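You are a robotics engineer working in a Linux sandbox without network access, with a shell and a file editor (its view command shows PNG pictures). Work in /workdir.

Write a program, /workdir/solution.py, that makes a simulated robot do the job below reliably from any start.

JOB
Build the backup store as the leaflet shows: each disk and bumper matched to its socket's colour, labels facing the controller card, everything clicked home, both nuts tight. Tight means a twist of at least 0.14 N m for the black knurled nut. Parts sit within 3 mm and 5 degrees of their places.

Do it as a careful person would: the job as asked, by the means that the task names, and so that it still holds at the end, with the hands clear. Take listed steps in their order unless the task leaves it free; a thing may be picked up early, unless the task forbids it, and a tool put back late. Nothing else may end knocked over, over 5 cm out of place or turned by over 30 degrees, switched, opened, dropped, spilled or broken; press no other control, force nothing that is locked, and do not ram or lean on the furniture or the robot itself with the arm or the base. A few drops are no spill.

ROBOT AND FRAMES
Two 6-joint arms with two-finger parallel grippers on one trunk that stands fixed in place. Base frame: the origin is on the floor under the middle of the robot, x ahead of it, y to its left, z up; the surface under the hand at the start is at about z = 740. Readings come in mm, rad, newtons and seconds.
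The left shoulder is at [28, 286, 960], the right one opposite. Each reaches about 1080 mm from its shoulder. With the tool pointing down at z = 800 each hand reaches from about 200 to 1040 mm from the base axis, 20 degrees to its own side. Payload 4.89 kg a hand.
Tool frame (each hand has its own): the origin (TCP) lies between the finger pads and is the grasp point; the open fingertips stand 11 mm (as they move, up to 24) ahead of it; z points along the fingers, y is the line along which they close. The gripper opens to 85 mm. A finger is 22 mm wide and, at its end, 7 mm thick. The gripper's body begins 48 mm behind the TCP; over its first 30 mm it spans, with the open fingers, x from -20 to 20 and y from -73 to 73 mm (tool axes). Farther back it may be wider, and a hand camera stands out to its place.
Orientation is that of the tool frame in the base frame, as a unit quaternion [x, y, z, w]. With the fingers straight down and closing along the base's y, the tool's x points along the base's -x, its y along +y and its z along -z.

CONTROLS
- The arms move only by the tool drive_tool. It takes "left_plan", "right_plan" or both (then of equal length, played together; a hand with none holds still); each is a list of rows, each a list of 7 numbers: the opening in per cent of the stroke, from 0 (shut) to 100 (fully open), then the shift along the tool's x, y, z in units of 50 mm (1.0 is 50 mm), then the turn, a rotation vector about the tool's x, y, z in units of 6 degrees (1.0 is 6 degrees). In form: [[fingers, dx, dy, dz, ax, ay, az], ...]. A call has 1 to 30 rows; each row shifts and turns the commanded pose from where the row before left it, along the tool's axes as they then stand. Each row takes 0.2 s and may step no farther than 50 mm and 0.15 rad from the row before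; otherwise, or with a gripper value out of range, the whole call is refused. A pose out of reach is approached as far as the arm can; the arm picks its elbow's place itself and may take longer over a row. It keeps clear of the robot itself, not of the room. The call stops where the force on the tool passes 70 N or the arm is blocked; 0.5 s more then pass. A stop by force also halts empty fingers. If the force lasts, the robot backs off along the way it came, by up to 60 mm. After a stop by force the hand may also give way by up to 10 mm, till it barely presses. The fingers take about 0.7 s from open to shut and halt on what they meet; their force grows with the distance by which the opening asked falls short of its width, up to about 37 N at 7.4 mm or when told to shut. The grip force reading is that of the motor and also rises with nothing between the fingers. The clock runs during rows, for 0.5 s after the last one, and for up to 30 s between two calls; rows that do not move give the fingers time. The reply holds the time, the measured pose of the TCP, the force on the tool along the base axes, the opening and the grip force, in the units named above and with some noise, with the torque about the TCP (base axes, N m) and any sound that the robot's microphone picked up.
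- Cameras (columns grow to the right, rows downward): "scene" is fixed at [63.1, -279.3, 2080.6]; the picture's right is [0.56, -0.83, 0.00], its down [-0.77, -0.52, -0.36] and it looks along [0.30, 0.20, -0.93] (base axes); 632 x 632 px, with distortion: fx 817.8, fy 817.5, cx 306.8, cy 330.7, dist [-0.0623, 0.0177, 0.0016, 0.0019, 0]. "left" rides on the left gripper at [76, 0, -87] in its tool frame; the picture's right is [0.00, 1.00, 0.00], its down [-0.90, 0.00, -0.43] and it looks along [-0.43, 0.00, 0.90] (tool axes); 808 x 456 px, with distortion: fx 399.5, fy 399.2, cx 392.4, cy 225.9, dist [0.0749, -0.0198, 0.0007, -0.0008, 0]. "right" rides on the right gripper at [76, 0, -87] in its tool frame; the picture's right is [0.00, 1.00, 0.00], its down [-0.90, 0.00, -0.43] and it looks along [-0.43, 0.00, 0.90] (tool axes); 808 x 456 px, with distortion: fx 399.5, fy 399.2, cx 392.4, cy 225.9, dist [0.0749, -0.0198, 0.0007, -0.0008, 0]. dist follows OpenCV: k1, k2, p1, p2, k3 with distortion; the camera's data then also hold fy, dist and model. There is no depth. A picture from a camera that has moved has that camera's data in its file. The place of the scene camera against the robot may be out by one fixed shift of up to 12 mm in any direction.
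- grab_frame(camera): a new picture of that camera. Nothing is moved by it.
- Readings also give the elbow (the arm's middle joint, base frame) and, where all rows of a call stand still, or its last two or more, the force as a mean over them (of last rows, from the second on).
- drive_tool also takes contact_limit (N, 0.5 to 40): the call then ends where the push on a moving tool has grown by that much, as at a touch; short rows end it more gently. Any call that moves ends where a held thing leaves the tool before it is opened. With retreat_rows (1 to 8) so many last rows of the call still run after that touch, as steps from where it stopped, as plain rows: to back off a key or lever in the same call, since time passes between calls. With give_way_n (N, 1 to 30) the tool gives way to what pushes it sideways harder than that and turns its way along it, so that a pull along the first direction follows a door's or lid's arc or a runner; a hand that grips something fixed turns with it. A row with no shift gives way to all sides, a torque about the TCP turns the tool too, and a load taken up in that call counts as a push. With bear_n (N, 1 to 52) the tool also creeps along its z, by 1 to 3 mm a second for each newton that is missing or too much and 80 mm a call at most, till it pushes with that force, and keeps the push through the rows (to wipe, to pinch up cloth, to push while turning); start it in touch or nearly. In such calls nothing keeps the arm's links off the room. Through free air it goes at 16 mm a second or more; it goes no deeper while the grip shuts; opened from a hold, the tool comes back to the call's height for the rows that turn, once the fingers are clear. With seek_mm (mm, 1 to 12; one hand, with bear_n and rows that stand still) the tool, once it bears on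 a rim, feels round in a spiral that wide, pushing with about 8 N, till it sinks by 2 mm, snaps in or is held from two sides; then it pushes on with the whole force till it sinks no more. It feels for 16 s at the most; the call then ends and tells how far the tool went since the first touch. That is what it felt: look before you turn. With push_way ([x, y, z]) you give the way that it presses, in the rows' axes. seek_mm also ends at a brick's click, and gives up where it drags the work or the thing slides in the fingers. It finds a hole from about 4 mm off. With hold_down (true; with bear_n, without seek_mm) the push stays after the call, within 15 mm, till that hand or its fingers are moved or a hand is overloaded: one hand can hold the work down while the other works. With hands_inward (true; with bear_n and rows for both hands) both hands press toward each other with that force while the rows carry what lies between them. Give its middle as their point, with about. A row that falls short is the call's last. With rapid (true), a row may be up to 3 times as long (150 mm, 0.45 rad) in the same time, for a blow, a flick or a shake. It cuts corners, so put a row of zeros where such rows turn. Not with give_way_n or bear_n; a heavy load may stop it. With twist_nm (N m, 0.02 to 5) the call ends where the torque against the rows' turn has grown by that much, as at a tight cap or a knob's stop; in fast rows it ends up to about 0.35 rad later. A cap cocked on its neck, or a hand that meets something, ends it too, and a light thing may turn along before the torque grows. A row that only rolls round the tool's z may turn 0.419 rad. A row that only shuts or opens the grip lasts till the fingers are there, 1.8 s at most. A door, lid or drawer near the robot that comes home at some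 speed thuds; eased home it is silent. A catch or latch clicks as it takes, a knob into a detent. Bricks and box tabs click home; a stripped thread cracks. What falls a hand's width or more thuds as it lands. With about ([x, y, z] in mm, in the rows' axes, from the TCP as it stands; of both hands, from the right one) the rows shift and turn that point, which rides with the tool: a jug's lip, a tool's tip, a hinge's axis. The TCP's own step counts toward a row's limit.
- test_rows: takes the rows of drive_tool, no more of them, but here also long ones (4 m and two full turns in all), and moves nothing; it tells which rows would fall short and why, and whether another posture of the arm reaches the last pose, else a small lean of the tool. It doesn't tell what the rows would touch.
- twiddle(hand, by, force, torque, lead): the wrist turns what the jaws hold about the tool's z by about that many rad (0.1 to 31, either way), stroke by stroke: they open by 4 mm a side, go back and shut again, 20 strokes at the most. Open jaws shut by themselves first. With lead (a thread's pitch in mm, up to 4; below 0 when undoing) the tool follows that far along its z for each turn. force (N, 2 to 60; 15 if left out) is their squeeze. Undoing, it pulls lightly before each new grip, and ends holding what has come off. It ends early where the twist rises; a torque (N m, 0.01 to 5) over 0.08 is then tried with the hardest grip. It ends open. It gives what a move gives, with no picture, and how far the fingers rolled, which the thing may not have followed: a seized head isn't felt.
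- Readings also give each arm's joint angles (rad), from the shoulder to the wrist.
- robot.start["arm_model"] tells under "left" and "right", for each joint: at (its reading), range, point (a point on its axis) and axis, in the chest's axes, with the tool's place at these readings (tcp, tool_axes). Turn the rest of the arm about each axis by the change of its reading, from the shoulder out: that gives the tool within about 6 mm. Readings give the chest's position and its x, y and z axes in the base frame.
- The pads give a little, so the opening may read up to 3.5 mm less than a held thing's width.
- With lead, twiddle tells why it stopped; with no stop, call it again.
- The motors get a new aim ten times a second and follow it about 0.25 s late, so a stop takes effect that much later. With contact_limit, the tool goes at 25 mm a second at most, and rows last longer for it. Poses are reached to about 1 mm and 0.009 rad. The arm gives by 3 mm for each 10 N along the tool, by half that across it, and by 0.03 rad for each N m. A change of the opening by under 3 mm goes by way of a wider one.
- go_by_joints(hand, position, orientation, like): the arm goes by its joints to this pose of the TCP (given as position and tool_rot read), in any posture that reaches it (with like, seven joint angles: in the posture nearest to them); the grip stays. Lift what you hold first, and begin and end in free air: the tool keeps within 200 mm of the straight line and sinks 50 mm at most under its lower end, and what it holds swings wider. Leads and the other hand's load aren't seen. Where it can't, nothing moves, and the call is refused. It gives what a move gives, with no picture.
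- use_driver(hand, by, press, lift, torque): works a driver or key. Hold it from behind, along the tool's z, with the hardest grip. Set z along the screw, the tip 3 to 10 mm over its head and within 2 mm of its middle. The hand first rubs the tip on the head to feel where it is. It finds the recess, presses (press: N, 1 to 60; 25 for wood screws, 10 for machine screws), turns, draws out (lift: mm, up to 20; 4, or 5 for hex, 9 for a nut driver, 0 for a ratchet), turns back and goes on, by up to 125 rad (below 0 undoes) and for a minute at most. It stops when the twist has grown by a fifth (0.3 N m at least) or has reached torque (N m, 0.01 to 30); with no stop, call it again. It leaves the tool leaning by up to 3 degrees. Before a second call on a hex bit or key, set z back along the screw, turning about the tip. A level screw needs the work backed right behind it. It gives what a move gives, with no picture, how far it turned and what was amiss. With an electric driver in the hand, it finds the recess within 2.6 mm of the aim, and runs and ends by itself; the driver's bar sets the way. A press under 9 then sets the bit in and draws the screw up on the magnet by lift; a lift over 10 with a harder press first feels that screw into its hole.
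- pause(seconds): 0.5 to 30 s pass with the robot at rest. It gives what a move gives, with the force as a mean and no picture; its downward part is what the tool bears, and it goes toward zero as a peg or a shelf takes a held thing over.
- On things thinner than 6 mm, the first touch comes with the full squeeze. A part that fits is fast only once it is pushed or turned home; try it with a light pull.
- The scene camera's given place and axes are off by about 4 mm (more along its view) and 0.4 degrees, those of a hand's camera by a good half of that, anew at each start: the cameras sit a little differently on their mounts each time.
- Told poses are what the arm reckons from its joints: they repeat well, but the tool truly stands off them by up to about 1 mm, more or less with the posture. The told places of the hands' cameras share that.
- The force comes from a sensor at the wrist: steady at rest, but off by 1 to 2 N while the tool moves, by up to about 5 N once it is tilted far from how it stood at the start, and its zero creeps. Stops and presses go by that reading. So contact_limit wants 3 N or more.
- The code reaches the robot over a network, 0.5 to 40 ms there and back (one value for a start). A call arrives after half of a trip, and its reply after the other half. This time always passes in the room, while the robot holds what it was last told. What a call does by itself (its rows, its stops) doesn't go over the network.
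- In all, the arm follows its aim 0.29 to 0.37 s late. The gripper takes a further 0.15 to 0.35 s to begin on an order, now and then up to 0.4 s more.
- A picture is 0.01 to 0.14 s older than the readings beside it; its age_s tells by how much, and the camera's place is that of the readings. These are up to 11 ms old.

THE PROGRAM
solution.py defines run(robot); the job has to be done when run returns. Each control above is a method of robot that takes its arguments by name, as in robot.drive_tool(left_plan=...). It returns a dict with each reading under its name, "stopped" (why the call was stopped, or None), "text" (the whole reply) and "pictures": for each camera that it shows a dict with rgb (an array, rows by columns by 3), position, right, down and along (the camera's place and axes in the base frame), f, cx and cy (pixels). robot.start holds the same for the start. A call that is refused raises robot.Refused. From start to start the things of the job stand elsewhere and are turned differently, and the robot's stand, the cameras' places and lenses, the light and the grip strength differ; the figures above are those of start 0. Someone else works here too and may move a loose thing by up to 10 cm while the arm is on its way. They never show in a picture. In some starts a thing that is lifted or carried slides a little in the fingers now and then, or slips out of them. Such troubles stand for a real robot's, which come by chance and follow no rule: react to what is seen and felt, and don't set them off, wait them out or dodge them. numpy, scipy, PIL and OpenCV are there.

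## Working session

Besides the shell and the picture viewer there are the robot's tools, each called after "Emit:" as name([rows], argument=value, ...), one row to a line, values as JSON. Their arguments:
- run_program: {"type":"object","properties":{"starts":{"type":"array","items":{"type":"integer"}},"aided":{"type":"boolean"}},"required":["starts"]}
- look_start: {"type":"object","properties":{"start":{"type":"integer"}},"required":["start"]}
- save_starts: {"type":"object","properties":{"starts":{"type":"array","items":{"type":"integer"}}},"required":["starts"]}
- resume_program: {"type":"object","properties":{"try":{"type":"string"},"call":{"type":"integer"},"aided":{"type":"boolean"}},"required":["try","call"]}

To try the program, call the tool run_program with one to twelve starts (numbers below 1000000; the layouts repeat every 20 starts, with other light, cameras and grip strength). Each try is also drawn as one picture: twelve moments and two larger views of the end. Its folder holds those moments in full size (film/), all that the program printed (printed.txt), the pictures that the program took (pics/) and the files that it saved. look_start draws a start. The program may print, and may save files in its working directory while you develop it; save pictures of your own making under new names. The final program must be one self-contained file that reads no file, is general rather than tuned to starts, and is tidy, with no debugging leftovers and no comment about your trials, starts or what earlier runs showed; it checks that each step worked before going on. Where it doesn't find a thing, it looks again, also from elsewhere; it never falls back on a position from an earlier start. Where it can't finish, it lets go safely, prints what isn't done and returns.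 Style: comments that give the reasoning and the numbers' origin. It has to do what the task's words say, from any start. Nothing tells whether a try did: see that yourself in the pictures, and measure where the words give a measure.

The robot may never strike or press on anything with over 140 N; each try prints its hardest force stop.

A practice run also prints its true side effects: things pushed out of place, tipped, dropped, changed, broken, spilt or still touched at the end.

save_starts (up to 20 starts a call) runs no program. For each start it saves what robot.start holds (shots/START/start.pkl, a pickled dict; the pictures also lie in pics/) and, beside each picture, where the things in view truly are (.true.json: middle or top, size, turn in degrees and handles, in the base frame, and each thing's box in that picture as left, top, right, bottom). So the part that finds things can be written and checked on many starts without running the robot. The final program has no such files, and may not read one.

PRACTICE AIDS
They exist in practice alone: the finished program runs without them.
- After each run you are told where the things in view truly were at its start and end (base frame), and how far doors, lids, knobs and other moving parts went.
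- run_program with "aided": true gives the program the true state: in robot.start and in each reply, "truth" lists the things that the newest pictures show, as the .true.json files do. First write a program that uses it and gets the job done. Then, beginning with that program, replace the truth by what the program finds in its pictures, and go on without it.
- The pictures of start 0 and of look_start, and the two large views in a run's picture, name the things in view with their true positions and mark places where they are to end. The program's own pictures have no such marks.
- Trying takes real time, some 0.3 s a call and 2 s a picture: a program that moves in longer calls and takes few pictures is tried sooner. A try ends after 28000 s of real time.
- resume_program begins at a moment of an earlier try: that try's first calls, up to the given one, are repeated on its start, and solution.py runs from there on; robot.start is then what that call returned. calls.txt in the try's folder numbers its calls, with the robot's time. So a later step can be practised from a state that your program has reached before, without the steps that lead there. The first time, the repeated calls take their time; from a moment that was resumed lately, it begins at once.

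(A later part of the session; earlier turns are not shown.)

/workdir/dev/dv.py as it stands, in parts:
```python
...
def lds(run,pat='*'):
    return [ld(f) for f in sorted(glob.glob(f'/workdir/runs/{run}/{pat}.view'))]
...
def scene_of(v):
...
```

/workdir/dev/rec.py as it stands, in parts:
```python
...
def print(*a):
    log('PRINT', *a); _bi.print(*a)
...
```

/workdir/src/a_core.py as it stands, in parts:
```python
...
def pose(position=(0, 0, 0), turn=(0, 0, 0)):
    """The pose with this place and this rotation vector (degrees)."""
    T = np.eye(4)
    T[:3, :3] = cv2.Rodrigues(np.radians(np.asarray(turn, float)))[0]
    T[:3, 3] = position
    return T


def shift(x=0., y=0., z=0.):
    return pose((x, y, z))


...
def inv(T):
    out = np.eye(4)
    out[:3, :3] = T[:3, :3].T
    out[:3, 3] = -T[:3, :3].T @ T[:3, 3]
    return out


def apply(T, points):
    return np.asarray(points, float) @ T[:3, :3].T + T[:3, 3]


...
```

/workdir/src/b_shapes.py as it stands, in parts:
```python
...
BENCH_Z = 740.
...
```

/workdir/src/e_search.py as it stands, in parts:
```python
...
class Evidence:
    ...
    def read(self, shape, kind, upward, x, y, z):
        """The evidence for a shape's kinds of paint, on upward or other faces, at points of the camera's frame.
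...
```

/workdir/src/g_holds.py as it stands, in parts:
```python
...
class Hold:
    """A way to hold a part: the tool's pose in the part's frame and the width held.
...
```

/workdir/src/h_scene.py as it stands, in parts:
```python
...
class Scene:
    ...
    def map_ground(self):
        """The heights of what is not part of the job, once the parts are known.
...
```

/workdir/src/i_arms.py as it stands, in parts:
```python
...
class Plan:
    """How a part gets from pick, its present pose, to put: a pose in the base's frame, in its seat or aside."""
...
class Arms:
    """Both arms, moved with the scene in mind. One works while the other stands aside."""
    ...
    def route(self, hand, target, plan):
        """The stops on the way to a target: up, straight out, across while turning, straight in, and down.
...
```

View /workdir/v/a.png

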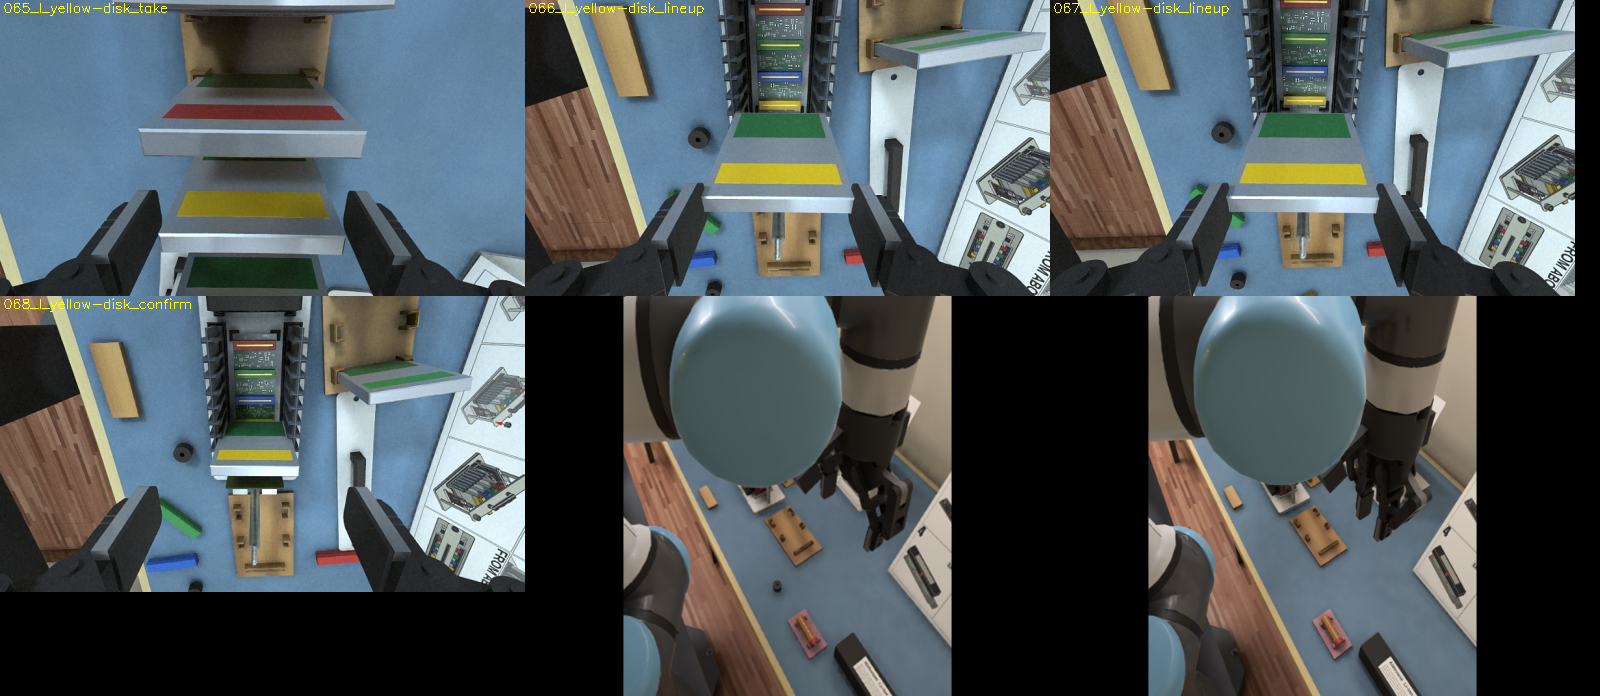

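```bash
cd /workdir; cat src/i_arms.py; sed -n '329,333p' runs/019_start36/calls.txt | cut -c1-300
```

```text
# ------------------------------------------------------------------ moving among the things

LEAN_LIMIT = 62.            # two such leans turn a part by over a right angle, and the wrist stays off its singular pose
HOUSING = 65.               # each of the wrist's joints fits in a ball of this radius
STEP = 3.                   # what each new hold costs: as much as a lean of 60 degrees
APPROACH = 40.              # the open hand comes and goes this far along its fingers: more than the deepest hold


@dataclasses.dataclass
class Plan:
    """How a part gets from pick, its present pose, to put: a pose in the base's frame, in its seat or aside."""
    part: Part
    hand: Hand
    hold: Hold
    pick: np.ndarray
    put: np.ndarray
    seats: bool
    margin: float               # the fingers' room on each side as they come
    gripped: np.ndarray         # the part's pose in the tool's frame, as it was taken or has slid since
    held: np.ndarray            # that pose as the latest picture refines it
    may_swing: bool             # whether its weight or a push may have turned it between the pads

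    @property
    def rim(self):
        return self.part.rim if self.seats else RACK_RIM

    @property
    def holding(self):
        """Whether the fingers stand at the part's width; they may read up to 3.5 mm less."""
        return -3.5 < self.hand.opening - self.hold.width < 2 and self.hand.aim < self.hold.width

    def turn_round(self):
        """The part has proved to be the other way round."""
        self.hold = dataclasses.replace(self.hold, tool=spin(180) @ self.hold.tool)
        self.pick, self.gripped, self.held = (T @ spin(180) for T in (self.pick, self.gripped, self.held))

    def check(self):
        if not self.holding:
            raise Trouble('it slipped out of the fingers')


def detours(T, radii):
    """A pose's place (x, y), then rings of places around it, along and between the tool's axes."""
    angles = np.radians(heading(T) + np.arange(0, 360, 45))
    return T[:2, 3] + np.concatenate([[(0, 0)]] + [radius * np.c_[np.cos(angles), np.sin(angles)] for radius in radii])


def overhead(hand, target):
    """The stops on a way to a target that leads over everything, the leaflet's top and the robot's shoulders too."""
    return [hand.within_reach(raised(T, max(T[2, 3], 1100))) for T in (hand.goal, target)]


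def underside(points):
    """Of the points in each column 5 mm square, the lowest."""
    points = points[np.argsort(points[:, 2])]
    return np.float32(points[np.unique(np.round(points[:, :2] / 5) @ (1, 1000), return_index=True)[1]])


def strain(hand, tool):
    """How poorly a pose, or each of many, suits a hand: inf where it leans too far or is out of reach."""
    lean, wrist = lean_of(tool), np.abs(hand.wrist(tool))
    slack = np.minimum(hand.slack(tool), hand.slack(shift(z=90) @ tool))
    across = np.maximum(0., -hand.side * tool[..., 1, 3])           # how far it works on the other hand's side
    # The wrist's housings and the camera's outer corner must stay over the bench.
    lowest = np.minimum(hand.joints(tool)[..., 2].min(0) - HOUSING, tool[..., 2, :] @ (100, 0, -70, 1))
    return np.where((lean < LEAN_LIMIT) & (slack > 4) & (wrist < WRIST_LIMIT) & (lowest > BENCH_Z),
                    (lean / 35) ** 2 + np.maximum(0., 1 - slack / 70) + .2 * (wrist / WRIST_LIMIT) ** 4 + across / 600,
                    np.inf)


class Arms:
    """Both arms, moved with the scene in mind. One works while the other stands aside."""

    def __init__(self, robot, scene):
        self.scene = scene
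        self.hands = [Hand(robot, 'left'), Hand(robot, 'right')]

    def nearest(self, place):
        return min(self.hands, key=lambda hand: norm(hand.shoulder - place))

    def park(self, hand):
        aside = shift(400, hand.side * 480, 1130) @ DOWN
        if norm(hand.position - aside[:3, 3]) > 20:
            self.travel(hand, aside)

    def use(self, hand):
        self.park(self.hands[hand is self.hands[0]])

    def room(self, hand, tool, points, bodies):
        """The least gap, up to 15 mm, from other things to points that ride with the tool or to the wrist's housings."""
        return min(clearance(apply(tool, points), bodies),
                   clearance(hand.joints(tool), bodies + self.scene.backdrop, HOUSING + 15) - HOUSING)

    def swept(self, hand, tool, plan):
        """Points, from the TCP along the base's axes, that have to stay over the relief: each with room under it."""
        fingers = gripper_points(hand.opening // 1, max(hand.aim, hand.opening) // 1)
        housings = hand.joints(tool)[:, None] + HOUSING * unit(np.array(list(itertools.product((-1, 0, 1), repeat=3))))
        points = np.r_[apply(tool, fingers), housings.reshape(-1, 3)] - (0, 0, 10)
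        if plan:                                # a load may slide down in the fingers, by some 12 mm at a time
            load = np.r_[plan.part.shape.corners, plan.part.shape.skin[0][:1500]]
            points = np.r_[points, apply(tool @ plan.held, load) - (0, 0, 18)]
        return underside(points - tool[:3, 3])

    def route(self, hand, target, plan):
        """The stops on the way to a target: up, straight out, across while turning, straight in, and down.

        The empty hand goes directly. A load is carried as a careful person would: low, round things and not over
        them, and away from the bench's edge, so that it takes no harm should it fall."""
        start = hand.goal
        if self.scene.ground is None:
            return overhead(hand, target)
        heights, risk = self.scene.relief(plan and plan.part)
        # Things may have been moved unseen: a load clears low ones anywhere, the quicker empty hand tall ones too.
        heights = BENCH_Z + (np.maximum(widened(heights, 5), 20) if plan else np.maximum(widened(heights, 12), 100))
        sweeps = [self.swept(hand, T, plan) for T in hand.between(start, target, np.linspace(0, 1, 48))]

        def leg(first, last, sweeps):
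            """For legs between places: the least height of the TCP, the length and the mean risk."""
            places = [np.float32(first + s * (last - first)) for s in np.linspace(0, 1, len(sweeps))]
            needs = [np.max(heights.take(cell_of(at[..., None, :] + points[:, :2])) - points[:, 2], -1)
                     for at, points in zip(places, sweeps)]
            return np.max(needs, 0), norm(last - first), risk.take(cell_of(np.array(places))).mean(0)

        outs, ins = detours(start, (70, 140) if plan else ())[:, None], detours(target, (60, 110, 170) if plan else ())[None]
        legs = leg(start[:2, 3], outs, sweeps[:1] * 24), leg(outs, ins, sweeps), leg(ins, target[:2, 3], sweeps[-1:] * 24)
        (out, out_length, _), (across, _, _), (into, in_length, _) = legs
        # Each stop is as high as both its legs need, and the short legs slope by 45 degrees at most.
        second = np.maximum(np.maximum(out, across), start[2, 3] - out_length)
        third = np.maximum(np.maximum(across, into), target[2, 3] - in_length)
        levels = [start[2, 3], np.maximum(np.maximum(out, start[2, 3]), second - out_length), second, third,
                  np.maximum(np.maximum(into, target[2, 3]), third - in_length), target[2, 3]]
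        legs = [(0, 0, risk.take(cell_of(start[:2, 3]))), *legs, (0, 0, risk.take(cell_of(target[:2, 3])))]
        # Every 40 mm of fall counts as much as the way itself.
        cost = sum(np.hypot(length, b - a) * (2 + ((a + b) / 2 - across.min()) / 40 + 5 * mean_risk)
                   for a, b, (_, length, mean_risk) in zip(levels, levels[1:], legs))

        def stops(number):
            i, j = np.unravel_index(number, cost.shape)
            places = start[:2, 3], outs[i, 0], ins[0, j], target[:2, 3]
            return [shift(*np.r_[place, level[i, j]] - T[:3, 3]) @ T
                    for place, level, T in zip(places, levels[1:], (start, start, target, target))]

        def passable(some):
            poses = np.array(some + hand.between(*some[1:3], (.25, .5, .75)))
            return hand.slack(poses).min() > 0 and np.abs(hand.wrist(poses)).max() < WRIST_LIMIT + 3

        return next(filter(passable, map(stops, np.argsort(cost, None))), overhead(hand, target))

    def travel(self, hand, target, plan=None):
        """Go to a target, touching nothing; with a plan, carrying its part."""
        def go(stops):
            stops = [T for before, T in zip([hand.goal] + stops, stops + [target]) if not np.allclose(before, T)]
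            return hand.go(*stops or [target], speed=25. if plan else ROW_MM)

        try:
            arrived = go(self.route(hand, target, plan))
        except OutOfReach:
            arrived = go(overhead(hand, target))
        if plan:
            plan.check()
        if not arrived:
            raise Trouble('the way was cut short: %s' % hand.stopped)

    def look_at(self, hand, target, distance, yaw=0., lean=25.5):
        """A view of a place; from farther off or at another slant where things or the robot's body are in the way."""
        self.use(hand)
        hand.aim = STROKE
        changes = sorted(itertools.product(range(0, 200, 20), range(-40, 30, 10)), key=lambda c: c[0] + 5 * abs(c[1]))
        for farther, flatter in changes:
            tool = hand.viewpoint(target, distance + farther, yaw, lean + flatter)
            if hand.slack(tool) > 10 and (self.scene.ground is None or self.room(
                    hand, tool, gripper_points(0, STROKE), self.scene.obstacles() + self.scene.backdrop) > 14):
                break
        with contextlib.suppress(OutOfReach):           # a picture from short of there still tells something
            self.travel(hand, tool)
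        hand.move(hand.goal)                # a picture is older than the pose told with it, so the hand must be still
        return hand.look()

    def fits(self, part, hand, hold, T, margin):
        """Whether the open fingers can come to and leave a part at the pose T, and can lift or lower it."""
        tool, points, bodies = T @ hold.tool, hold.points(margin), self.scene.obstacles(part)
        pinching = gripper_points(hold.width - 4, hold.opening(margin))         # with the pads' faces, which points leaves out
        return (all(self.room(hand, tool @ shift(z=-back), points, bodies + [(part.shape, T)]) > .7
                    for back in np.linspace(0, APPROACH, 4))
                and all(self.room(hand, shift(z=up) @ tool, pinching, bodies) > .7 for up in (8, 15, 30, 60)))

    def open_spots(self, part):
        return self.scene.open_spots(part, [hand.shoulder for hand in self.hands * 2])

    def rests(self, part):
        """The poses in which a part can be put down, each with a toll and the number of the rest in which it then lies."""
        places = [(shift(*spot, BENCH_Z) @ spin(yaw), .7 + .1 * k)
                  for k, spot in enumerate(self.open_spots(part)) for yaw in range(0, 360, 30)]
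        rests = []
        for number, turn in enumerate(part.stances):
            stance, tips = standing(part.shape, pose(turn=turn)), norm(turn) % 90 > 0
            rests += [(T @ stance, toll + .3 * (number > 0) + 2 * tips, k if tips else len(rests) + k)
                      for k, (T, toll) in enumerate(places)]
        return rests + [(part.slot @ spin(180 * k), 0., len(rests) + k) for k in (0, 1) if part.slot is not None]

    def choose(self, part, favourite=None):
        """The first step of the cheapest way to the seat, which may lead over rests for a new hold. None if none is free.

        Whether the fingers fit at a pose is slow to test, so only the cheapest way is tested, till one is left."""
        picks = [part.pose @ spin(turn) for turn in part.turns if turn < 180]
        seats = [self.scene.base @ part.seat @ spin(turn) for turn in part.turns]
        puts, tolls, lying = zip(*[(T, 0., 0) for T in seats], *self.rests(part))
        poses, lying = np.array([*puts, *picks]), len(seats) + np.array(lying)
        grips = list(itertools.product(self.hands, part.holds))
        tools = poses[:, None] @ np.array([hold.tool for hold in part.holds])
        costs, wrists = (np.concatenate([measure(hand, tools) for hand in self.hands], 1) for measure in (strain, Hand.wrist))
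        tips = np.array([hold.points(4)[:, 2].max() for hold in part.holds])
        sunk = tools[..., 2, 3] + tips * tools[..., 2, 2] - 11 * np.abs(tools[..., 2, 0]) < BENCH_Z
        costs[np.tile(sunk, 2)] = np.inf
        # A slanting hold at the seat is a short cut, given up once it has failed; the wrist must turn about a nut's axis.
        leans = lean_of(tools[0])
        costs[:len(seats)] += np.tile(np.where(part.thread * (leans > 1), np.inf, part.setbacks * leans / 10), 2)
        puts, picks = np.split(np.arange(len(poses)), [len(puts)])
        own = np.array([hold.cost + STEP for _, hold in grips])
        first = np.array([3 * (favourite not in (None, hand)) + 1.5 * sum(map(hold.resembles, part.blocked))
                          for hand, hold in grips]) + np.abs(wrists[picks, None] - wrists[puts]) / 500

        @functools.cache
        def fits(number, grip, margin):
            return self.fits(part, *grips[grip], poses[number], margin)

        while True:
            ahead = np.where(puts < len(seats), 0., np.inf)         # what is left to pay once it is put there
            for _ in range(3):
                onward = costs[puts] + (tolls + ahead)[:, None]
                leaving = costs[lying] + own + onward.min(0)
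                ahead[len(seats):] = leaving.min(1)[len(seats):]
            total = costs[picks, None] + own + first + onward
            if total.min() == np.inf:
                return None
            pick, put, grip = np.unravel_index(total.argmin(), total.shape)
            way = [(picks[pick], grip, 4), (put, grip, 3.5)]
            while way[-1][0] >= len(seats) and len(way) < 8:
                next_grip = leaving[way[-1][0]].argmin()
                way += [(lying[way[-1][0]], next_grip, 4), (onward[:, next_grip].argmin(), next_grip, 3.5)]
            misfits = [step for step in way if not fits(*step)]
            for number, misfit, _ in misfits:
                costs[number, misfit] = np.inf
            if not misfits:
                hand, hold = grips[grip]
                return Plan(part, hand, hold, poses[picks[pick]], inv(self.scene.base) @ poses[put], put < len(seats),
                            7 if fits(picks[pick], grip, 7) else 4, inv(hold.tool), inv(hold.tool), tilt_of(part.pose) > 10)

    def aside(self, plan):
        """Change a plan so that its part, held as it is, is put down."""
        part, hand, hold = plan.part, plan.hand, dataclasses.replace(plan.hold, tool=inv(plan.held))
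        rests = sorted(((toll + strain(hand, T @ hold.tool), T) for T, toll, _ in self.rests(part)), key=lambda r: r[0])
        place = next((T for cost, T in rests if cost < np.inf and self.fits(part, hand, hold, T, 3.5)), plan.pick)
        plan.put, plan.seats = inv(self.scene.base) @ place, False

    def way_out(self, part):
        """For a part that gives no hold: a hand, its pose with the shut fingertips on the part, and a shift to more room."""
        others, risk = self.scene.obstacles(part), self.scene.relief(part)[1]
        spots = self.open_spots(part)
        points = apply(part.pose, part.shape.skin[0][:500])
        tops = points[(part.shape.skin[1][:500] @ part.pose[2, :3] > .5) | (points[:, 2] > points[:, 2].max() - 3)]

        def merit(way):
            """Room at the end and headway toward an open spot count for it; rubbing along things counts against it."""
            rub = np.mean([gap_to(others, points + share * way, 0) for share in np.arange(.05, 1, .1)])
            end = part.middle + way
            return gap_to(others, points + way, 40) + 40 * rub - 25 * risk.take(cell_of(end)) - norm(spots - end[:2]).min() / 3

        ways = [apply(spin(angle), (length, 0, 0)) for angle in range(0, 360, 15) for length in (45, 90, 140)]
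        for way in sorted(ways, key=merit, reverse=True)[:12]:
            # Drawn from a little ahead of its middle, a thing follows without turning.
            nearest = tops[np.argsort(norm((tops - part.middle - unit(way) * part.shape.length / 10)[:, :2]))]
            hands = sorted(self.hands, key=lambda hand: norm(hand.shoulder - part.middle))
            for top, lean, hand, yaw in itertools.product(nearest[:120:10], (0, -20, -35), hands, (0, 45, -45, 90, -90, 135, -135)):
                tool = pose(top, (0, lean, 0)) @ spin(yaw) @ DOWN @ shift(z=-fingertip(0))
                if all(strain(hand, T) < 2.2 and self.room(hand, T, gripper_points(0, 0), others) > .7
                       for T in (shift(*share * way + (0, 0, 4 - lean / 5)) @ tool for share in np.linspace(0, 1, 8))):
                    return hand, tool, way
        raise Trouble('there is no way to get at it')
329 558.3 s drive_tool
330 560.1 s drive_tool
331 566.7 s drive_tool
332 567.7 s drive_tool
333 568.7 s drive_tool
```

View /workdir/runs/019_start36/film.png

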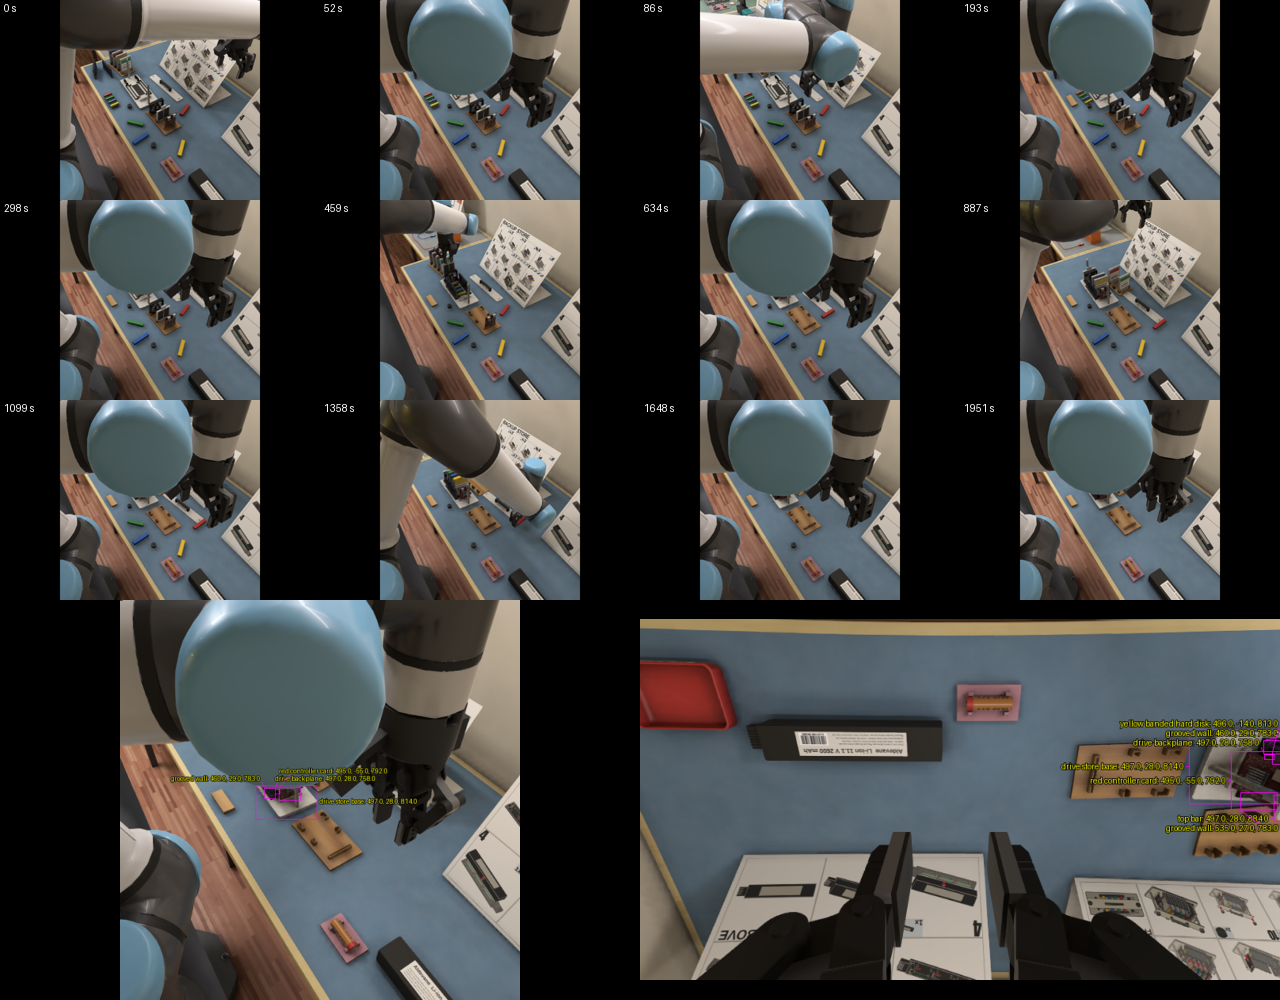

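```bash
cd /workdir; cat dev/e1.py | head -40; grep -n -B1 -A4 'RACK' src/d_parts.py | cut -c1-200; for r in 36 39; do grep -E '^(HOLD|TAKE)' runs/019_start$r/log.txt | grep -E 'MOVED|TAKE' | cut -c1-100 | awk '/TAKE/{printf "\n%s %s %s %s: ", $2,$3,$4,$5} /HOLD/{for(i=1;i<=NF;i++) if($i=="MOVED") printf "%s ", $(i+1)}'; done
```

```text
exec(open('/workdir/dev/dv.py').read())
import time
class FakeRobot:
    def __init__(s,i): s.start=pickle.load(open(f'/workdir/shots/{i%20}/start.pkl','rb'))
ims=[]
for run in sys.argv[1:]:
    v=ld(sorted(glob.glob(f'runs/{run}/*_inspect.view'))[0]); sc=scene_of(v); t0=time.time(); sc.map_ground(); t1=time.time()
    A=Arms(FakeRobot(int(run[9:])),sc); out=[]; h,risk=sc.relief()
    im=cv2.applyColorMap(np.uint8(np.clip(widened(h,3)*1.5,0,255)),cv2.COLORMAP_BONE); im[...,2]=np.maximum(im[...,2],np.uint8(np.clip(risk*50,0,255)))
    px=lambda p:np.int32((np.array(p)[:,:2]-CORNER)/CELL)[:,::-1]
    for S in A.open_spots(None): cv2.circle(im,tuple(px([S])[0].tolist()),30,(0,255,0))
    for k,p in enumerate(sc.parts):
        if p.pose is None: continue
        t3=time.time(); pl=A.choose(p); t3=time.time()-t3; hand=pl.hand; t=pl.pick@pl.hold.tool; p.pose=None
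        hand.goal=shift(z=25)@t; hand.opening=pl.hold.width; hand.aim=pl.hold.width-12
        target=shift(z=pl.rim+30)@sc.base@pl.put@inv(pl.held); t2=time.time(); st=[hand.goal,*A.route(hand,target,pl),target]; dt=time.time()-t2
        load=apply(pl.held,np.r_[p.shape.corners,p.shape.skin[0][:400]]); bodies=sc.obstacles(p); c1=c2=99; top=0;L=0
        for a,b in zip(st,st[1:]):
            L+=norm(a[:3,3]-b[:3,3])
            for T in hand.path(a,b,8):
                c1=min(c1,A.room(hand,T,gripper_points(hand.opening//1,hand.opening//1),bodies)); c2=min(c2,clearance(apply(T,load),bodies))
        low=[apply(T,load)[:,2].min()-BENCH_Z for T in st[1:5]]
        out.append('%s%s:%s w%.0f l%.0f c%.1f %.0fs'%(p.name[:2]+p.name[-1],'' if pl.seats else '!',hand.name[0],pl.hold.width,lean_of(t),pl.hold.cost,t3))
        cv2.polylines(im,[px([T[:3,3] for T in st])],False,[(0,255,255),(255,255,0),(255,0,255),(0,160,255)][k%4],1,cv2.LINE_AA)
        p.seated=True
    print(run,'ground %.1f route %.1f'%(t1-t0,dt),' | '.join(out))
    x0=int((sc.base[0,3]-260)/2); ims.append(np.ascontiguousarray(im[x0:x0+320,200:800][::-1,::-1]))
mosaic(ims,'v/a.png',1200)
92-# The wooden stands on which parts wait; they matter only as things to keep clear of.
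93:RACK_FLOOR, RACK_RIM = 6., 14.
94:DISK_RACK = Shape(blunt=[block('wood', 168, 90, 0, 6)]
95-                  + mirrored([block('wood', 16, 10, 6, 20, x, 34) for x in (21, 63)], x=True, y=True))
96:FAN_RACK = Shape(blunt=[block('wood', 160, 90, 0, 6)]
97-                 + mirrored([block('wood', 22, 10, 6, 20, 54, 34), block('wood', 13, 10, 6, 20, 0, 34)], x=True, y=True))
98-BLOCK = Shape(blunt=[block('wood', 80, 30, 0, 10)])

backplane left seats w37: 
backplane left seats w37: 
wall left seats w12: 
wall left seats w12: 
fan right seats w70: 
filter right seats w24: 
card right seats w56: 
yellow disk left seats: (0.5,0.1,24.0 
blue disk left seats: 
green disk left seats: 
red disk left seats: 
yellow bumper right seats: 
blue bumper right seats: (-0.2,-0.0,1.7 
green bumper right seats: 
red bumper right seats: 
bar right seats w12: 
nut left seats w22: 
nut right seats w22: 
backplane right seats w37: 
wall left seats w12: 
wall left seats w12: 
fan right seats w70: 
filter right seats w24: 
card right seats w56: 
card right seats w56: 
card right seats w56: 
yellow disk right seats: 
blue disk left seats: (-1.0,-0.0,24.2 (0.7,1.1,21.2 
green disk right seats: 
red disk right seats: (1.9,0.3,-1.6 
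yellow bumper right seats: 
blue bumper right seats: 
green bumper right seats: 
red bumper right seats: 
bar right seats w12: 
nut right seats w22: 
nut right seats w22: 
```

```bash
cd /workdir; for f in runs/0*/log.txt; do grep -E '^HOLD.*MOVED' $f | sed -E 's/HOLD (.*) MOVED \(([^ ]*) .*\) ([-0-9.]+) slid ([-0-9.]+).*/\1 \2 \3 \4/' | awk -v r=$(echo $f | cut -d/ -f2) '{split($(NF-2),a,","); if (a[3]>3||a[3]<-3||a[1]>3||a[1]<-3) printf "%s:%s ", r, $0} END{}' ; done | fold -w 200; echo; cat src/g_holds.py | sed -n 1,179p
```

```text
013_start20:nut 14.5,-0.1,8.4 0.61 0.64 013_start20:nut 18.6,-0.1,9.3 0.63 0.33 013_start20:nut 14.1,-0.1,9.9 0.65 0.66 013_start20:nut 0.0,-0.1,3.2 0.63 0.34 013_start20:nut 14.1,-0.1,8.1 0.63 0.64 0
14_start27:fan 0.5,-0.1,4.5 0.87 1.33 014_start29:wall -0.3,-0.0,3.2 0.77 0.81 014_start29:card -0.2,-0.1,4.5 0.58 0.80 014_start31:wall 0.4,0.0,9.3 0.67 0.99 014_start31:wall -9.2,0.2,12.3 0.51 0.63 
014_start31:wall -18.8,0.2,35.6 0.59 0.65 014_start31:wall -24.0,0.6,34.2 0.58 0.55 014_start33:fan 0.3,0.2,22.8 0.58 0.71 014_start33:fan 0.2,0.2,15.6 0.55 0.67 014_start33:fan 0.2,0.0,20.3 0.55 0.67
 014_start33:fan -0.1,0.2,13.6 0.63 1.11 014_start33:fan -0.1,0.0,33.3 0.57 0.75 014_start33:fan -0.3,0.3,16.6 0.57 0.67 014_start33:fan -0.2,0.1,16.8 0.59 0.69 014_start33:fan -0.0,0.3,16.9 0.54 0.67
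 014_start33:fan -0.5,0.2,19.0 0.55 1.19 014_start33:fan -0.6,0.3,40.0 0.60 0.74 014_start33:fan 0.4,0.2,17.1 0.56 0.70 014_start35:nut 19.7,-0.3,14.3 0.75 0.81 018_start20:filter -5.7,0.0,-2.4 0.79 0
.28 018_start20:filter -5.2,0.2,-2.3 0.69 0.26 018_start20:filter -5.2,0.3,-2.5 0.74 0.27 018_start20:blue bumper 3.4,-0.2,2.0 0.90 1.59 018_start20:blue bumper -7.5,-0.4,3.6 0.51 0.35 018_start20:blu
e bumper 3.7,-0.3,1.2 0.94 0.57 018_start20:blue bumper -6.3,-0.0,7.4 1.00 1.18 018_start20:blue bumper -4.6,-0.0,6.8 1.24 1.18 018_start20:blue bumper 0.2,0.1,9.5 1.26 0.88 018_start24:yellow bumper 
-11.5,0.1,16.9 0.24 0.47 018_start24:yellow bumper -9.8,0.1,19.9 0.96 1.29 018_start33:card 5.9,0.0,-6.9 0.78 0.36 018_start33:green disk 0.3,0.1,6.1 0.44 1.00 019_start36:yellow disk 0.5,0.1,24.0 -0.
26 0.91 019_start38:wall 0.5,-0.2,5.5 0.77 0.90 019_start38:filter 0.3,0.1,3.4 1.02 1.23 019_start39:blue disk -1.0,-0.0,24.2 -0.46 0.28 019_start39:blue disk 0.7,1.1,21.2 0.22 0.25 019_start41:fan -0
.2,0.1,5.0 1.05 1.44 019_start53:fan -0.4,1.2,6.3 0.54 0.96 


# ------------------------------------------------------------------ holds

def surface(boxes, spacing):
    """Points on the faces of boxes (x0, x1, y0, y1, z0, z1)."""
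    points = []
    for box in np.reshape(boxes, (-1, 3, 2)):
        grid = np.array(list(itertools.product(*[np.linspace(a, b, int(np.ceil(abs(b - a) / spacing)) + 1)
                                                 for a, b in box])))
        points.append(grid[np.isclose(grid[:, :, None], box).any((1, 2))])
    return np.concatenate(points)


@functools.cache
def gripper_points(width, opening):
    """Points on the room that the gripper takes between these two openings, in the tool's frame.

    All but the pads is drawn 3 mm larger than it is, and the pads end 1.5 mm short of what they hold."""
    inner, outer, tip = width / 2 + 1.5, opening / 2, fingertip(width)
    wide = max(outer + 33, 64)
    link = [(x, outer + 35 + s * max(35 - outer, -2), tip - 48 - 47 * s) for x in (-14, 0, 14) for s in np.arange(0, 1, .15)]
    side = np.r_[surface([-11, 11, inner, outer + 7, tip - 34, tip], 5.5),
                 surface([-11, 11, outer + 7, outer + 16, tip - 34, fingertip(opening) - 10], 7),
                 surface([-22, 22, inner, outer + 30, -45, tip - 34], 8), link]
    behind = np.r_[surface([-23, 23, -wide, wide, -78, -45], 9), surface([-42, 42, -45, 45, -170, -78], 15),
                   surface([55, 100, -28, 28, -115, -70], 12)]          # the body, the wrist and the camera
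    return np.r_[side, side * [1, -1, 1], behind]


def gap_to(bodies, points, enough=15.):
    """The least distance from points to bodies, as far as it is under enough."""
    least = enough
    for shape, T in bodies:
        own = apply(inv(T), points)
        own = own[np.all((own > shape.bounds[0] - enough) & (own < shape.bounds[1] + enough), 1)]
        if len(own):
            least = min(least, shape.distance(own).min())
    return least


def clearance(points, bodies, enough=15.):
    """The same, with the bench."""
    return min(gap_to(bodies, points, enough), points[:, 2].min() - BENCH_Z)


@dataclasses.dataclass(eq=False)
class Hold:
    """A way to hold a part: the tool's pose in the part's frame and the width held.

    pinch is the middle of what the pads cover, in the tool's frame; cost tells how poor a hold it is."""
    tool: np.ndarray
    width: float
    pinch: np.ndarray
    cost: float

    def opening(self, margin):
        return min(self.width + 2 * margin, STROKE)

    def resembles(self, other):
        return np.abs(np.sum(self.tool[:3, 1:3] * other.tool[:3, 1:3], 0)).min() > .95

    def points(self, margin):
        return gripper_points(self.width, self.opening(margin))


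def tip_places(box, axis, axes, face):
    """Where the fingertips may end, as (x, z) along the tool's axes, on a face given by points in those axes."""
    near, far = face[:, 2].min(), face[:, 2].max()
    places = [(face[face[:, 2] <= near + depth, 0].mean(), near + depth) for depth in (28, 22, 17, 14, 11.5, 9, 6, 4)
              if near + depth < far + 11]
    # On a part that lies flat a slanting finger has only its lower corner to use, which must stay off the bench.
    for floor, along in itertools.permutations({0, 1, 2} - {axis}):
        down, onward = axes[floor, 2], axes[along, 2]
        if np.ptp(box[floor]) < 16 and .3 < abs(down) < .95:
            for distance in (5, 11, np.ptp(box[along]) / 2):
                corner = box.mean(1)
                corner[floor] += np.sign(down) * (np.ptp(box[floor]) / 2 - 1.5)
                corner[along] += np.sign(onward) * (distance - np.ptp(box[along]) / 2)
                x, _, z = corner @ axes
                places.append((x - 11 * np.sign(down * axes[floor, 0]), z))
    return places


def holds_along(axis, box, cost):
    """Holds on a box that close along one axis, from all round and at several depths."""
    closing, first, width = np.eye(3)[axis], np.eye(3)[1 if axis == 2 else 2], np.ptp(box[axis])
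    points = np.array(list(itertools.product(*[[box[k].mean()] if k == axis else np.linspace(*box[k], 40)
                                               for k in range(3)])))
    narrow, long = np.sort(np.delete(np.ptp(box, axis=1), axis))
    holds = []
    for angle, sign in itertools.product(range(0, 360, 15), (1, -1)):
        along = -pose(turn=angle * closing)[:3, :3] @ first
        axes = np.array([np.cross(sign * closing, along), sign * closing, along]).T
        face = points @ axes
        for x, z in tip_places(box, axis, axes, face):
            covered = face[(np.abs(face[:, 0] - x) <= 11) & (face[:, 2] <= z) & (face[:, 2] > z - 34)]
            if len(covered):
                tcp, tool = np.array([x, face[0, 1], z - fingertip(width)]), np.eye(4)
                tool[:3, :3], tool[:3, 3] = axes, axes @ tcp
                # The longer the stretch that the pads cover, the farther the part may slide before it is lost;
                # the farther they are from the line of the push, the sooner it swings.
                stretch = len(covered) / len(face) * narrow * long / min(narrow, 22)
                lever = norm((axes @ covered.mean(0) - box.mean(1))[:2])
                holds.append(Hold(tool, width, covered.mean(0) - tcp, cost + np.log(28 / stretch) + lever / 15))
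    return holds


def holds_across(box, **costs):
    """Holds on a box (x0, x1, y0, y1, z0, z1) of a part, closing along each axis that is given a cost."""
    return [hold for axis, cost in costs.items()
            for hold in holds_along('xyz'.index(axis), np.reshape(box, (3, 2)).astype(float), cost)]


@dataclasses.dataclass(eq=False)
class Part:
    """A piece of the store: how it looks, how it may be held, where it belongs and where it is."""
    name: str
    shape: Shape
    foot: tuple                 # the place of its foot on the base
    rim: float                  # its guides begin this far above that
    holds: list
    stand: float = 0.           # the height at which it waits at first
    waiting: Shape = None       # how it looks there, if much of it is hidden
    turns: tuple = (0, 180)     # the turns about its z that leave it the same
    clicks: bool = True
    thread: float = 0.          # this last stretch of its way is not pushed but screwed
    stances: tuple = ((0, 0, 0), (0, 90, 0), (0, -90, 0))       # how it may be put down for a new hold, best first
    pose: np.ndarray = None     # None while it is not known, and in the hand
    last: np.ndarray = None     # where it was last known to be
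    slot: np.ndarray = None     # its pose in the rack, if it came from one
    blocked: tuple = ()         # the holds that the fingers could not get to where it lies now
    setbacks: int = 0           # how often it was brought to its seat and would not go in
    seated: bool = False

    @property
    def seat(self):
        return shift(*self.foot)

    @property
    def middle(self):
        return apply(self.pose, self.shape.middle)

    def lose(self):
        self.pose, self.last = None, self.pose


def parts_in_order():
    """The parts in the order of the leaflet's steps. Holds after the first are for a part that has fallen."""
    colours = ('yellow', 'blue', 'green', 'red')
    # The backplane is held by its two middle sockets: beside the board there is no room between the guides.
    backplane = holds_across((-18.5, 18.5, -21, 21, 1.6, 8.5), x=0) + holds_across((-46, 46, -21.9, 21.9, 0, 8.5), y=2, z=3)
    wall = holds_across((-9, 9, -5.9, 5.9, 8.5, 62), y=0) + holds_across((-58, 58, -5.9, 5.9, 0, 62), y=2, z=1)
    fan = holds_across((-7.6, 7.6, -34.8, 34.8, 0, 69.6), x=2, y=0, z=1)
    mesh = holds_across((-1.8, 1.8, -12, 12, 69, 88), y=0) + holds_across((-3, 3, -35.15, 35.15, 0, 69), x=2, y=1)
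    # A card on its back is taken by its two white connectors; on its face it rests on them, clear of the bench.
    card = (holds_across((-.8, .8, -28.2, 28.2, 6, 80), y=0) + holds_across((.8, 6.9, -21.15, 21.15, 63, 80), y=1)
            + [hold for hold in holds_across((-.8, 6.9, -28.2, 28.2, 6, 80), y=1.5) if hold.tool[0, 2] > .3]
            + holds_across((-.8, 6.9, -21.15, 21.15, 63, 80), x=2))
    disk = holds_across((-4.8, 4.8, -35.15, 35.15, 0, 99.5), x=1, y=0)
    bumper = holds_across((-7.6, 7.6, -37.9, 37.9, 0, 13.7), x=2, y=0, z=2.5)
    bar = holds_across((-30, 30, -6, 6, 18, 25.2), y=0) + holds_across((-30, 30, -22, 22, 0, 4.2), y=1, z=2)
    nut = holds_across((-3, 3, -10.8, 10.8, 5.3, 17), y=0) + holds_across((-6, 6, -6, 6, 0, 17), z=1.5)
    # The backplane and the bar stand on no edge; from the slanting stances they tip over to lie upright.
    return [
        Part('backplane', BACKPLANE, (0, 0, 14), 3, backplane, stand=10, turns=(0,),
             stances=((0, 0, 0), (0, 70, 0), (0, -70, 0))),
        *[Part('wall', WALL, (0, y, PLATE), 5.3, wall) for y in (WALL_Y, -WALL_Y)],
        Part('fan', FAN, (FAN_X, 0, PLATE), 12.6, fan, RACK_FLOOR, turns=(0,), clicks=False),
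        Part('filter', FILTER, (FILTER_X, 0, PLATE), 12.6, mesh, RACK_FLOOR, clicks=False),
        Part('card', CARD, (CARD_X, 0, 10.8), 10, card, RACK_FLOOR, turns=(0,),
             stances=((0, -90, 0), (0, 90, 0))),
        *[Part(colour + ' disk', disk_shape(colour), (SOCKET_X[colour], 0, 23), 51, disk, RACK_FLOOR,
               racked_disk_shape(colour), turns=(0,)) for colour in colours],
        *[Part(colour + ' bumper', bumper_shape(colour), (SOCKET_X[colour], 0, 117), 6, bumper) for colour in colours],
        Part('bar', BAR, (0, 0, 131.5), POST_TOP - 131.5, bar, clicks=False,
             stances=((0, 0, 0), (30, 0, 0), (-30, 0, 0))),
        *[Part('nut', NUT, (x, 0, 135.5), POST_TOP - 135.5, nut, turns=tuple(range(0, 360, 45)), clicks=False,
               thread=4.5, stances=((0, 0, 0), (0, 90, 0))) for x in (-POST_X, POST_X)]]
```

```bash
cd /workdir; cat > /tmp/q.py <<'E'
exec(open('/workdir/dev/dv.py').read())
class FakeRobot:
    def __init__(s,i): s.start=pickle.load(open(f'/workdir/shots/{i%20}/start.pkl','rb'))
for run,name in (('019_start36','yellow-disk'),('019_start36','blue-disk'),('019_start39','yellow-disk'),('019_start39','blue-disk'),('019_start40','yellow-disk')):
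    v=lds(run,'*'+name+'_take')[0]; sc=scene_of(v); sc.map_ground(); A=Arms(FakeRobot(int(run[9:])),sc); d=v.extra['plan']
    p=sc.parts[d['part']]; hand=A.hands[v.hand=='right']; hold=Hold(inv(d['nominal']),d['width'],d['pinch'],0)
    pl=Plan(p,hand,hold,d['pick'],d['put'],True,7,d['gripped'],d['held'],False); t=pl.pick@hold.tool
    hand.goal=shift(z=25)@t; hand.opening=hold.width; hand.aim=hold.width-12
    target=shift(z=pl.rim+30)@sc.base@pl.put@inv(pl.held); st=[hand.goal,*A.route(hand,target,pl),target]
    load=apply(pl.held,p.shape.corners)
    print(run,name,[(T[:2,3].round().tolist(),round(apply(T,load)[:,2].min()-BENCH_Z)) for T in st], 'rack',sc.stands[1][1][:2,3],[(q.name[0],q.pose[:2,3].round().tolist()) for q in sc.parts[6:10] if q.pose is not None])
E
OMP_NUM_THREADS=1 python /tmp/q.py; sed -n '/== blue disk/,/== green disk/p' runs/019_start39/log.txt | cut -c1-150 | sed -n '9,40p'
```

```text
019_start36 yellow-disk [([514.0, 252.0], 30), ([514.0, 252.0], 38), ([653.0, 270.0], 38), ([621.0, 102.0], 92), ([497.0, -15.0], 104), ([497.0, -15.0], 104)] rack [511.29 272.28] [('b', [503.0, 335.0]), ('g', [519.0, 209.0]), ('r', [509.0, 293.0])]
019_start36 blue-disk [([603.0, 165.0], 31), ([603.0, 165.0], 38), ([612.0, 96.0], 92), ([497.0, 14.0], 104), ([497.0, 14.0], 104), ([497.0, 14.0], 104)] rack [511.29 272.28] [('y', [497.0, -14.0]), ('g', [519.0, 209.0]), ('r', [509.0, 293.0])]
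019_start39 yellow-disk [([546.0, 139.0], 31), ([546.0, 139.0], 38), ([616.0, 134.0], 44), ([660.0, -167.0], 92), ([491.0, -145.0], 104), ([491.0, -145.0], 104)] rack [548.05 160.91] [('b', [551.0, 224.0]), ('g', [544.0, 98.0]), ('r', [549.0, 181.0])]
019_start39 blue-disk [([553.0, 224.0], 31), ([553.0, 224.0], 38), ([622.0, 219.0], 44), ([664.0, -139.0], 93), ([495.0, -117.0], 105), ([495.0, -117.0], 105)] rack [548.05 160.91] [('y', [491.0, -145.0]), ('g', [544.0, 98.0]), ('r', [549.0, 181.0])]
019_start40 yellow-disk [([514.0, 190.0], 31), ([514.0, 190.0], 43), ([584.0, 192.0], 44), ([655.0, -69.0], 93), ([485.0, -73.0], 105), ([485.0, -73.0], 105)] rack [513.35 210.83] [('b', [512.0, 273.0]), ('g', [515.0, 148.0]), ('r', [513.0, 232.0])]
 1035 l 552.6,230.0,919.7 h-93 e0.9,-0.0,-0.3/0.2,-0.0,0.0 F-0,-1,-0 M0.12,-0.01,0.01 w84.8 q0 
  look 129_l_blue-disk_inspect call 563
INSPECT blue disk ['1.37', '1.36'] moved (0.4,0.9,0.6 / -0.2,-0.0,-0.8) true -
 1038 l 552.4,223.5,873.3 h-95 e-0.4,-0.2,-0.9/0.1,0.2,0.4 F-0,-0,0 M0.07,-0.01,0.00 w84.8 q0 
 1040 l 552.8,223.5,833.9 h-95 e0.2,-0.2,-0.3/0.0,0.1,0.4 F0,0,-1 M0.02,0.07,0.00 w84.8 q0 
 1041 l 552.8,223.5,834.0 h-94 e0.4,-0.5,-0.5/-0.1,0.2,0.4 F0,-0,0 M0.08,0.07,-0.01 w84.8 q0 
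 1042 l 552.2,224.3,834.0 h-94 e-0.0,0.1,-0.7/0.2,-0.1,0.3 F0,-1,0 M0.13,0.06,0.00 w84.8 q0 
 1043 l 552.9,223.5,834.9 h-94 e0.3,-0.2,0.1/0.2,-0.0,0.2 F0,-0,-0 M0.10,0.07,0.00 w84.8 q0 
  look 130_l_blue-disk_take call 569
 1045 l 552.7,223.6,835.1 h-94 e0.1,-0.1,0.3/0.3,0.1,0.2 F-0,-1,0 M0.13,0.03,-0.01 w70.0 q22 
TAKE blue disk left seats w70 cost 0.0 lean 0 m7 ['1.30'] opening 70.0
 1046 l 552.5,223.4,859.4 h-94 e-0.1,-0.3,-0.4/0.2,-0.0,0.2 F0,-1,-2 M0.09,-0.01,-0.03 w70.0 q22 
 1053 l 529.4,-121.7,929.3 h-98 e-1.7,0.2,-0.3/0.1,-0.4,0.2 F0,-1,-2 M0.17,0.09,-0.03 w70.0 q22 
 1054 l 493.6,-116.8,932.4 h-98 e-1.3,0.4,0.3/-0.0,-0.1,0.2 F1,-0,-2 M0.10,0.08,0.00 w70.0 q22 
 1056 l 493.7,-116.8,932.4 h-98 e-1.2,0.4,0.3/-0.0,-0.1,0.2 F0,-1,-2 M0.10,0.08,0.00 w70.0 q22 
 1056 l 494.8,-117.7,932.2 h-98 e-1.4,-0.0,0.3/-0.1,-0.2,0.4 F0,-0,-2 M0.07,0.06,0.02 w70.0 q22 
 1058 l 495.4,-116.8,931.7 h-98 e-0.9,0.4,-0.1/0.4,-0.2,0.6 F-0,-2,-1 M0.24,-0.01,0.01 w70.0 q22 
 1058 l 494.7,-117.8,932.4 h-97 e-1.2,-0.2,0.1/0.4,-0.3,0.2 F0,-1,-1 M0.16,0.04,-0.02 w70.0 q22 
  look 131_l_blue-disk_lineup call 578
HOLD blue disk MOVED (-1.0,-0.0,24.2 / -0.3,1.1,-0.5) -0.46 slid 0.28 swung 0.00 true -
BASE 0.70 (-0.1,1.1,-0.1 / -0.0,-0.0,-0.1)
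 1061 l 496.2,-115.6,930.8 h-98 e-0.2,0.2,0.5/0.3,-0.0,0.3 F0,-1,-1 M0.09,0.06,0.00 w70.0 q22 
 1062 l 496.1,-115.7,930.4 h-98 e-0.5,0.3,0.7/0.5,-0.1,0.6 F1,-0,-1 M0.03,0.12,0.00 w70.0 q22 
 1063 l 496.0,-116.0,930.2 h-98 e-0.9,0.0,0.6/0.2,-0.4,0.4 F0,-2,-1 M0.20,0.06,0.01 w70.0 q22 
 1064 l 496.2,-115.7,929.6 h-98 e-1.1,0.1,-0.0/0.1,0.1,0.3 F0,-1,-1 M0.16,0.08,0.00 w70.0 q22 
  look 132_l_blue-disk_lineup call 583
HOLD blue disk same (-1.1,-0.2,24.4 / -0.4,1.3,-0.6) 0.28 slid 0.30 swung 0.00 true -
BASE 0.69 (-0.0,0.2,-0.3 / 0.0,-0.0,-0.0)
 1066 l 497.1,-116.3,929.5 h-98 e-0.8,-0.6,0.4/0.5,-0.1,0.4 F0,-0,-2 M0.07,0.07,-0.01 w70.0 q22 
 1067 l 497.0,-114.6,929.3 h-98 e-0.6,0.3,0.6/-0.0,-0.0,0.5 F-0,-0,-2 M0.04,-0.01,0.00 w70.0 q22 
 1068 l 496.4,-115.4,928.8 h-98 e-1.0,0.4,0.3/0.1,-0.2,0.2 F0,-0,-1 M0.05,0.03,-0.01 w70.0 q22 
 1070 l 496.4,-116.0,920.5 h-98 e-1.0,0.1,51.7/-0.1,-0.3,0.0 F0,-1,-0 M0.10,0.04,0.06 w70.0 q22 stopped in row 2 (left hand): TOUCH
```

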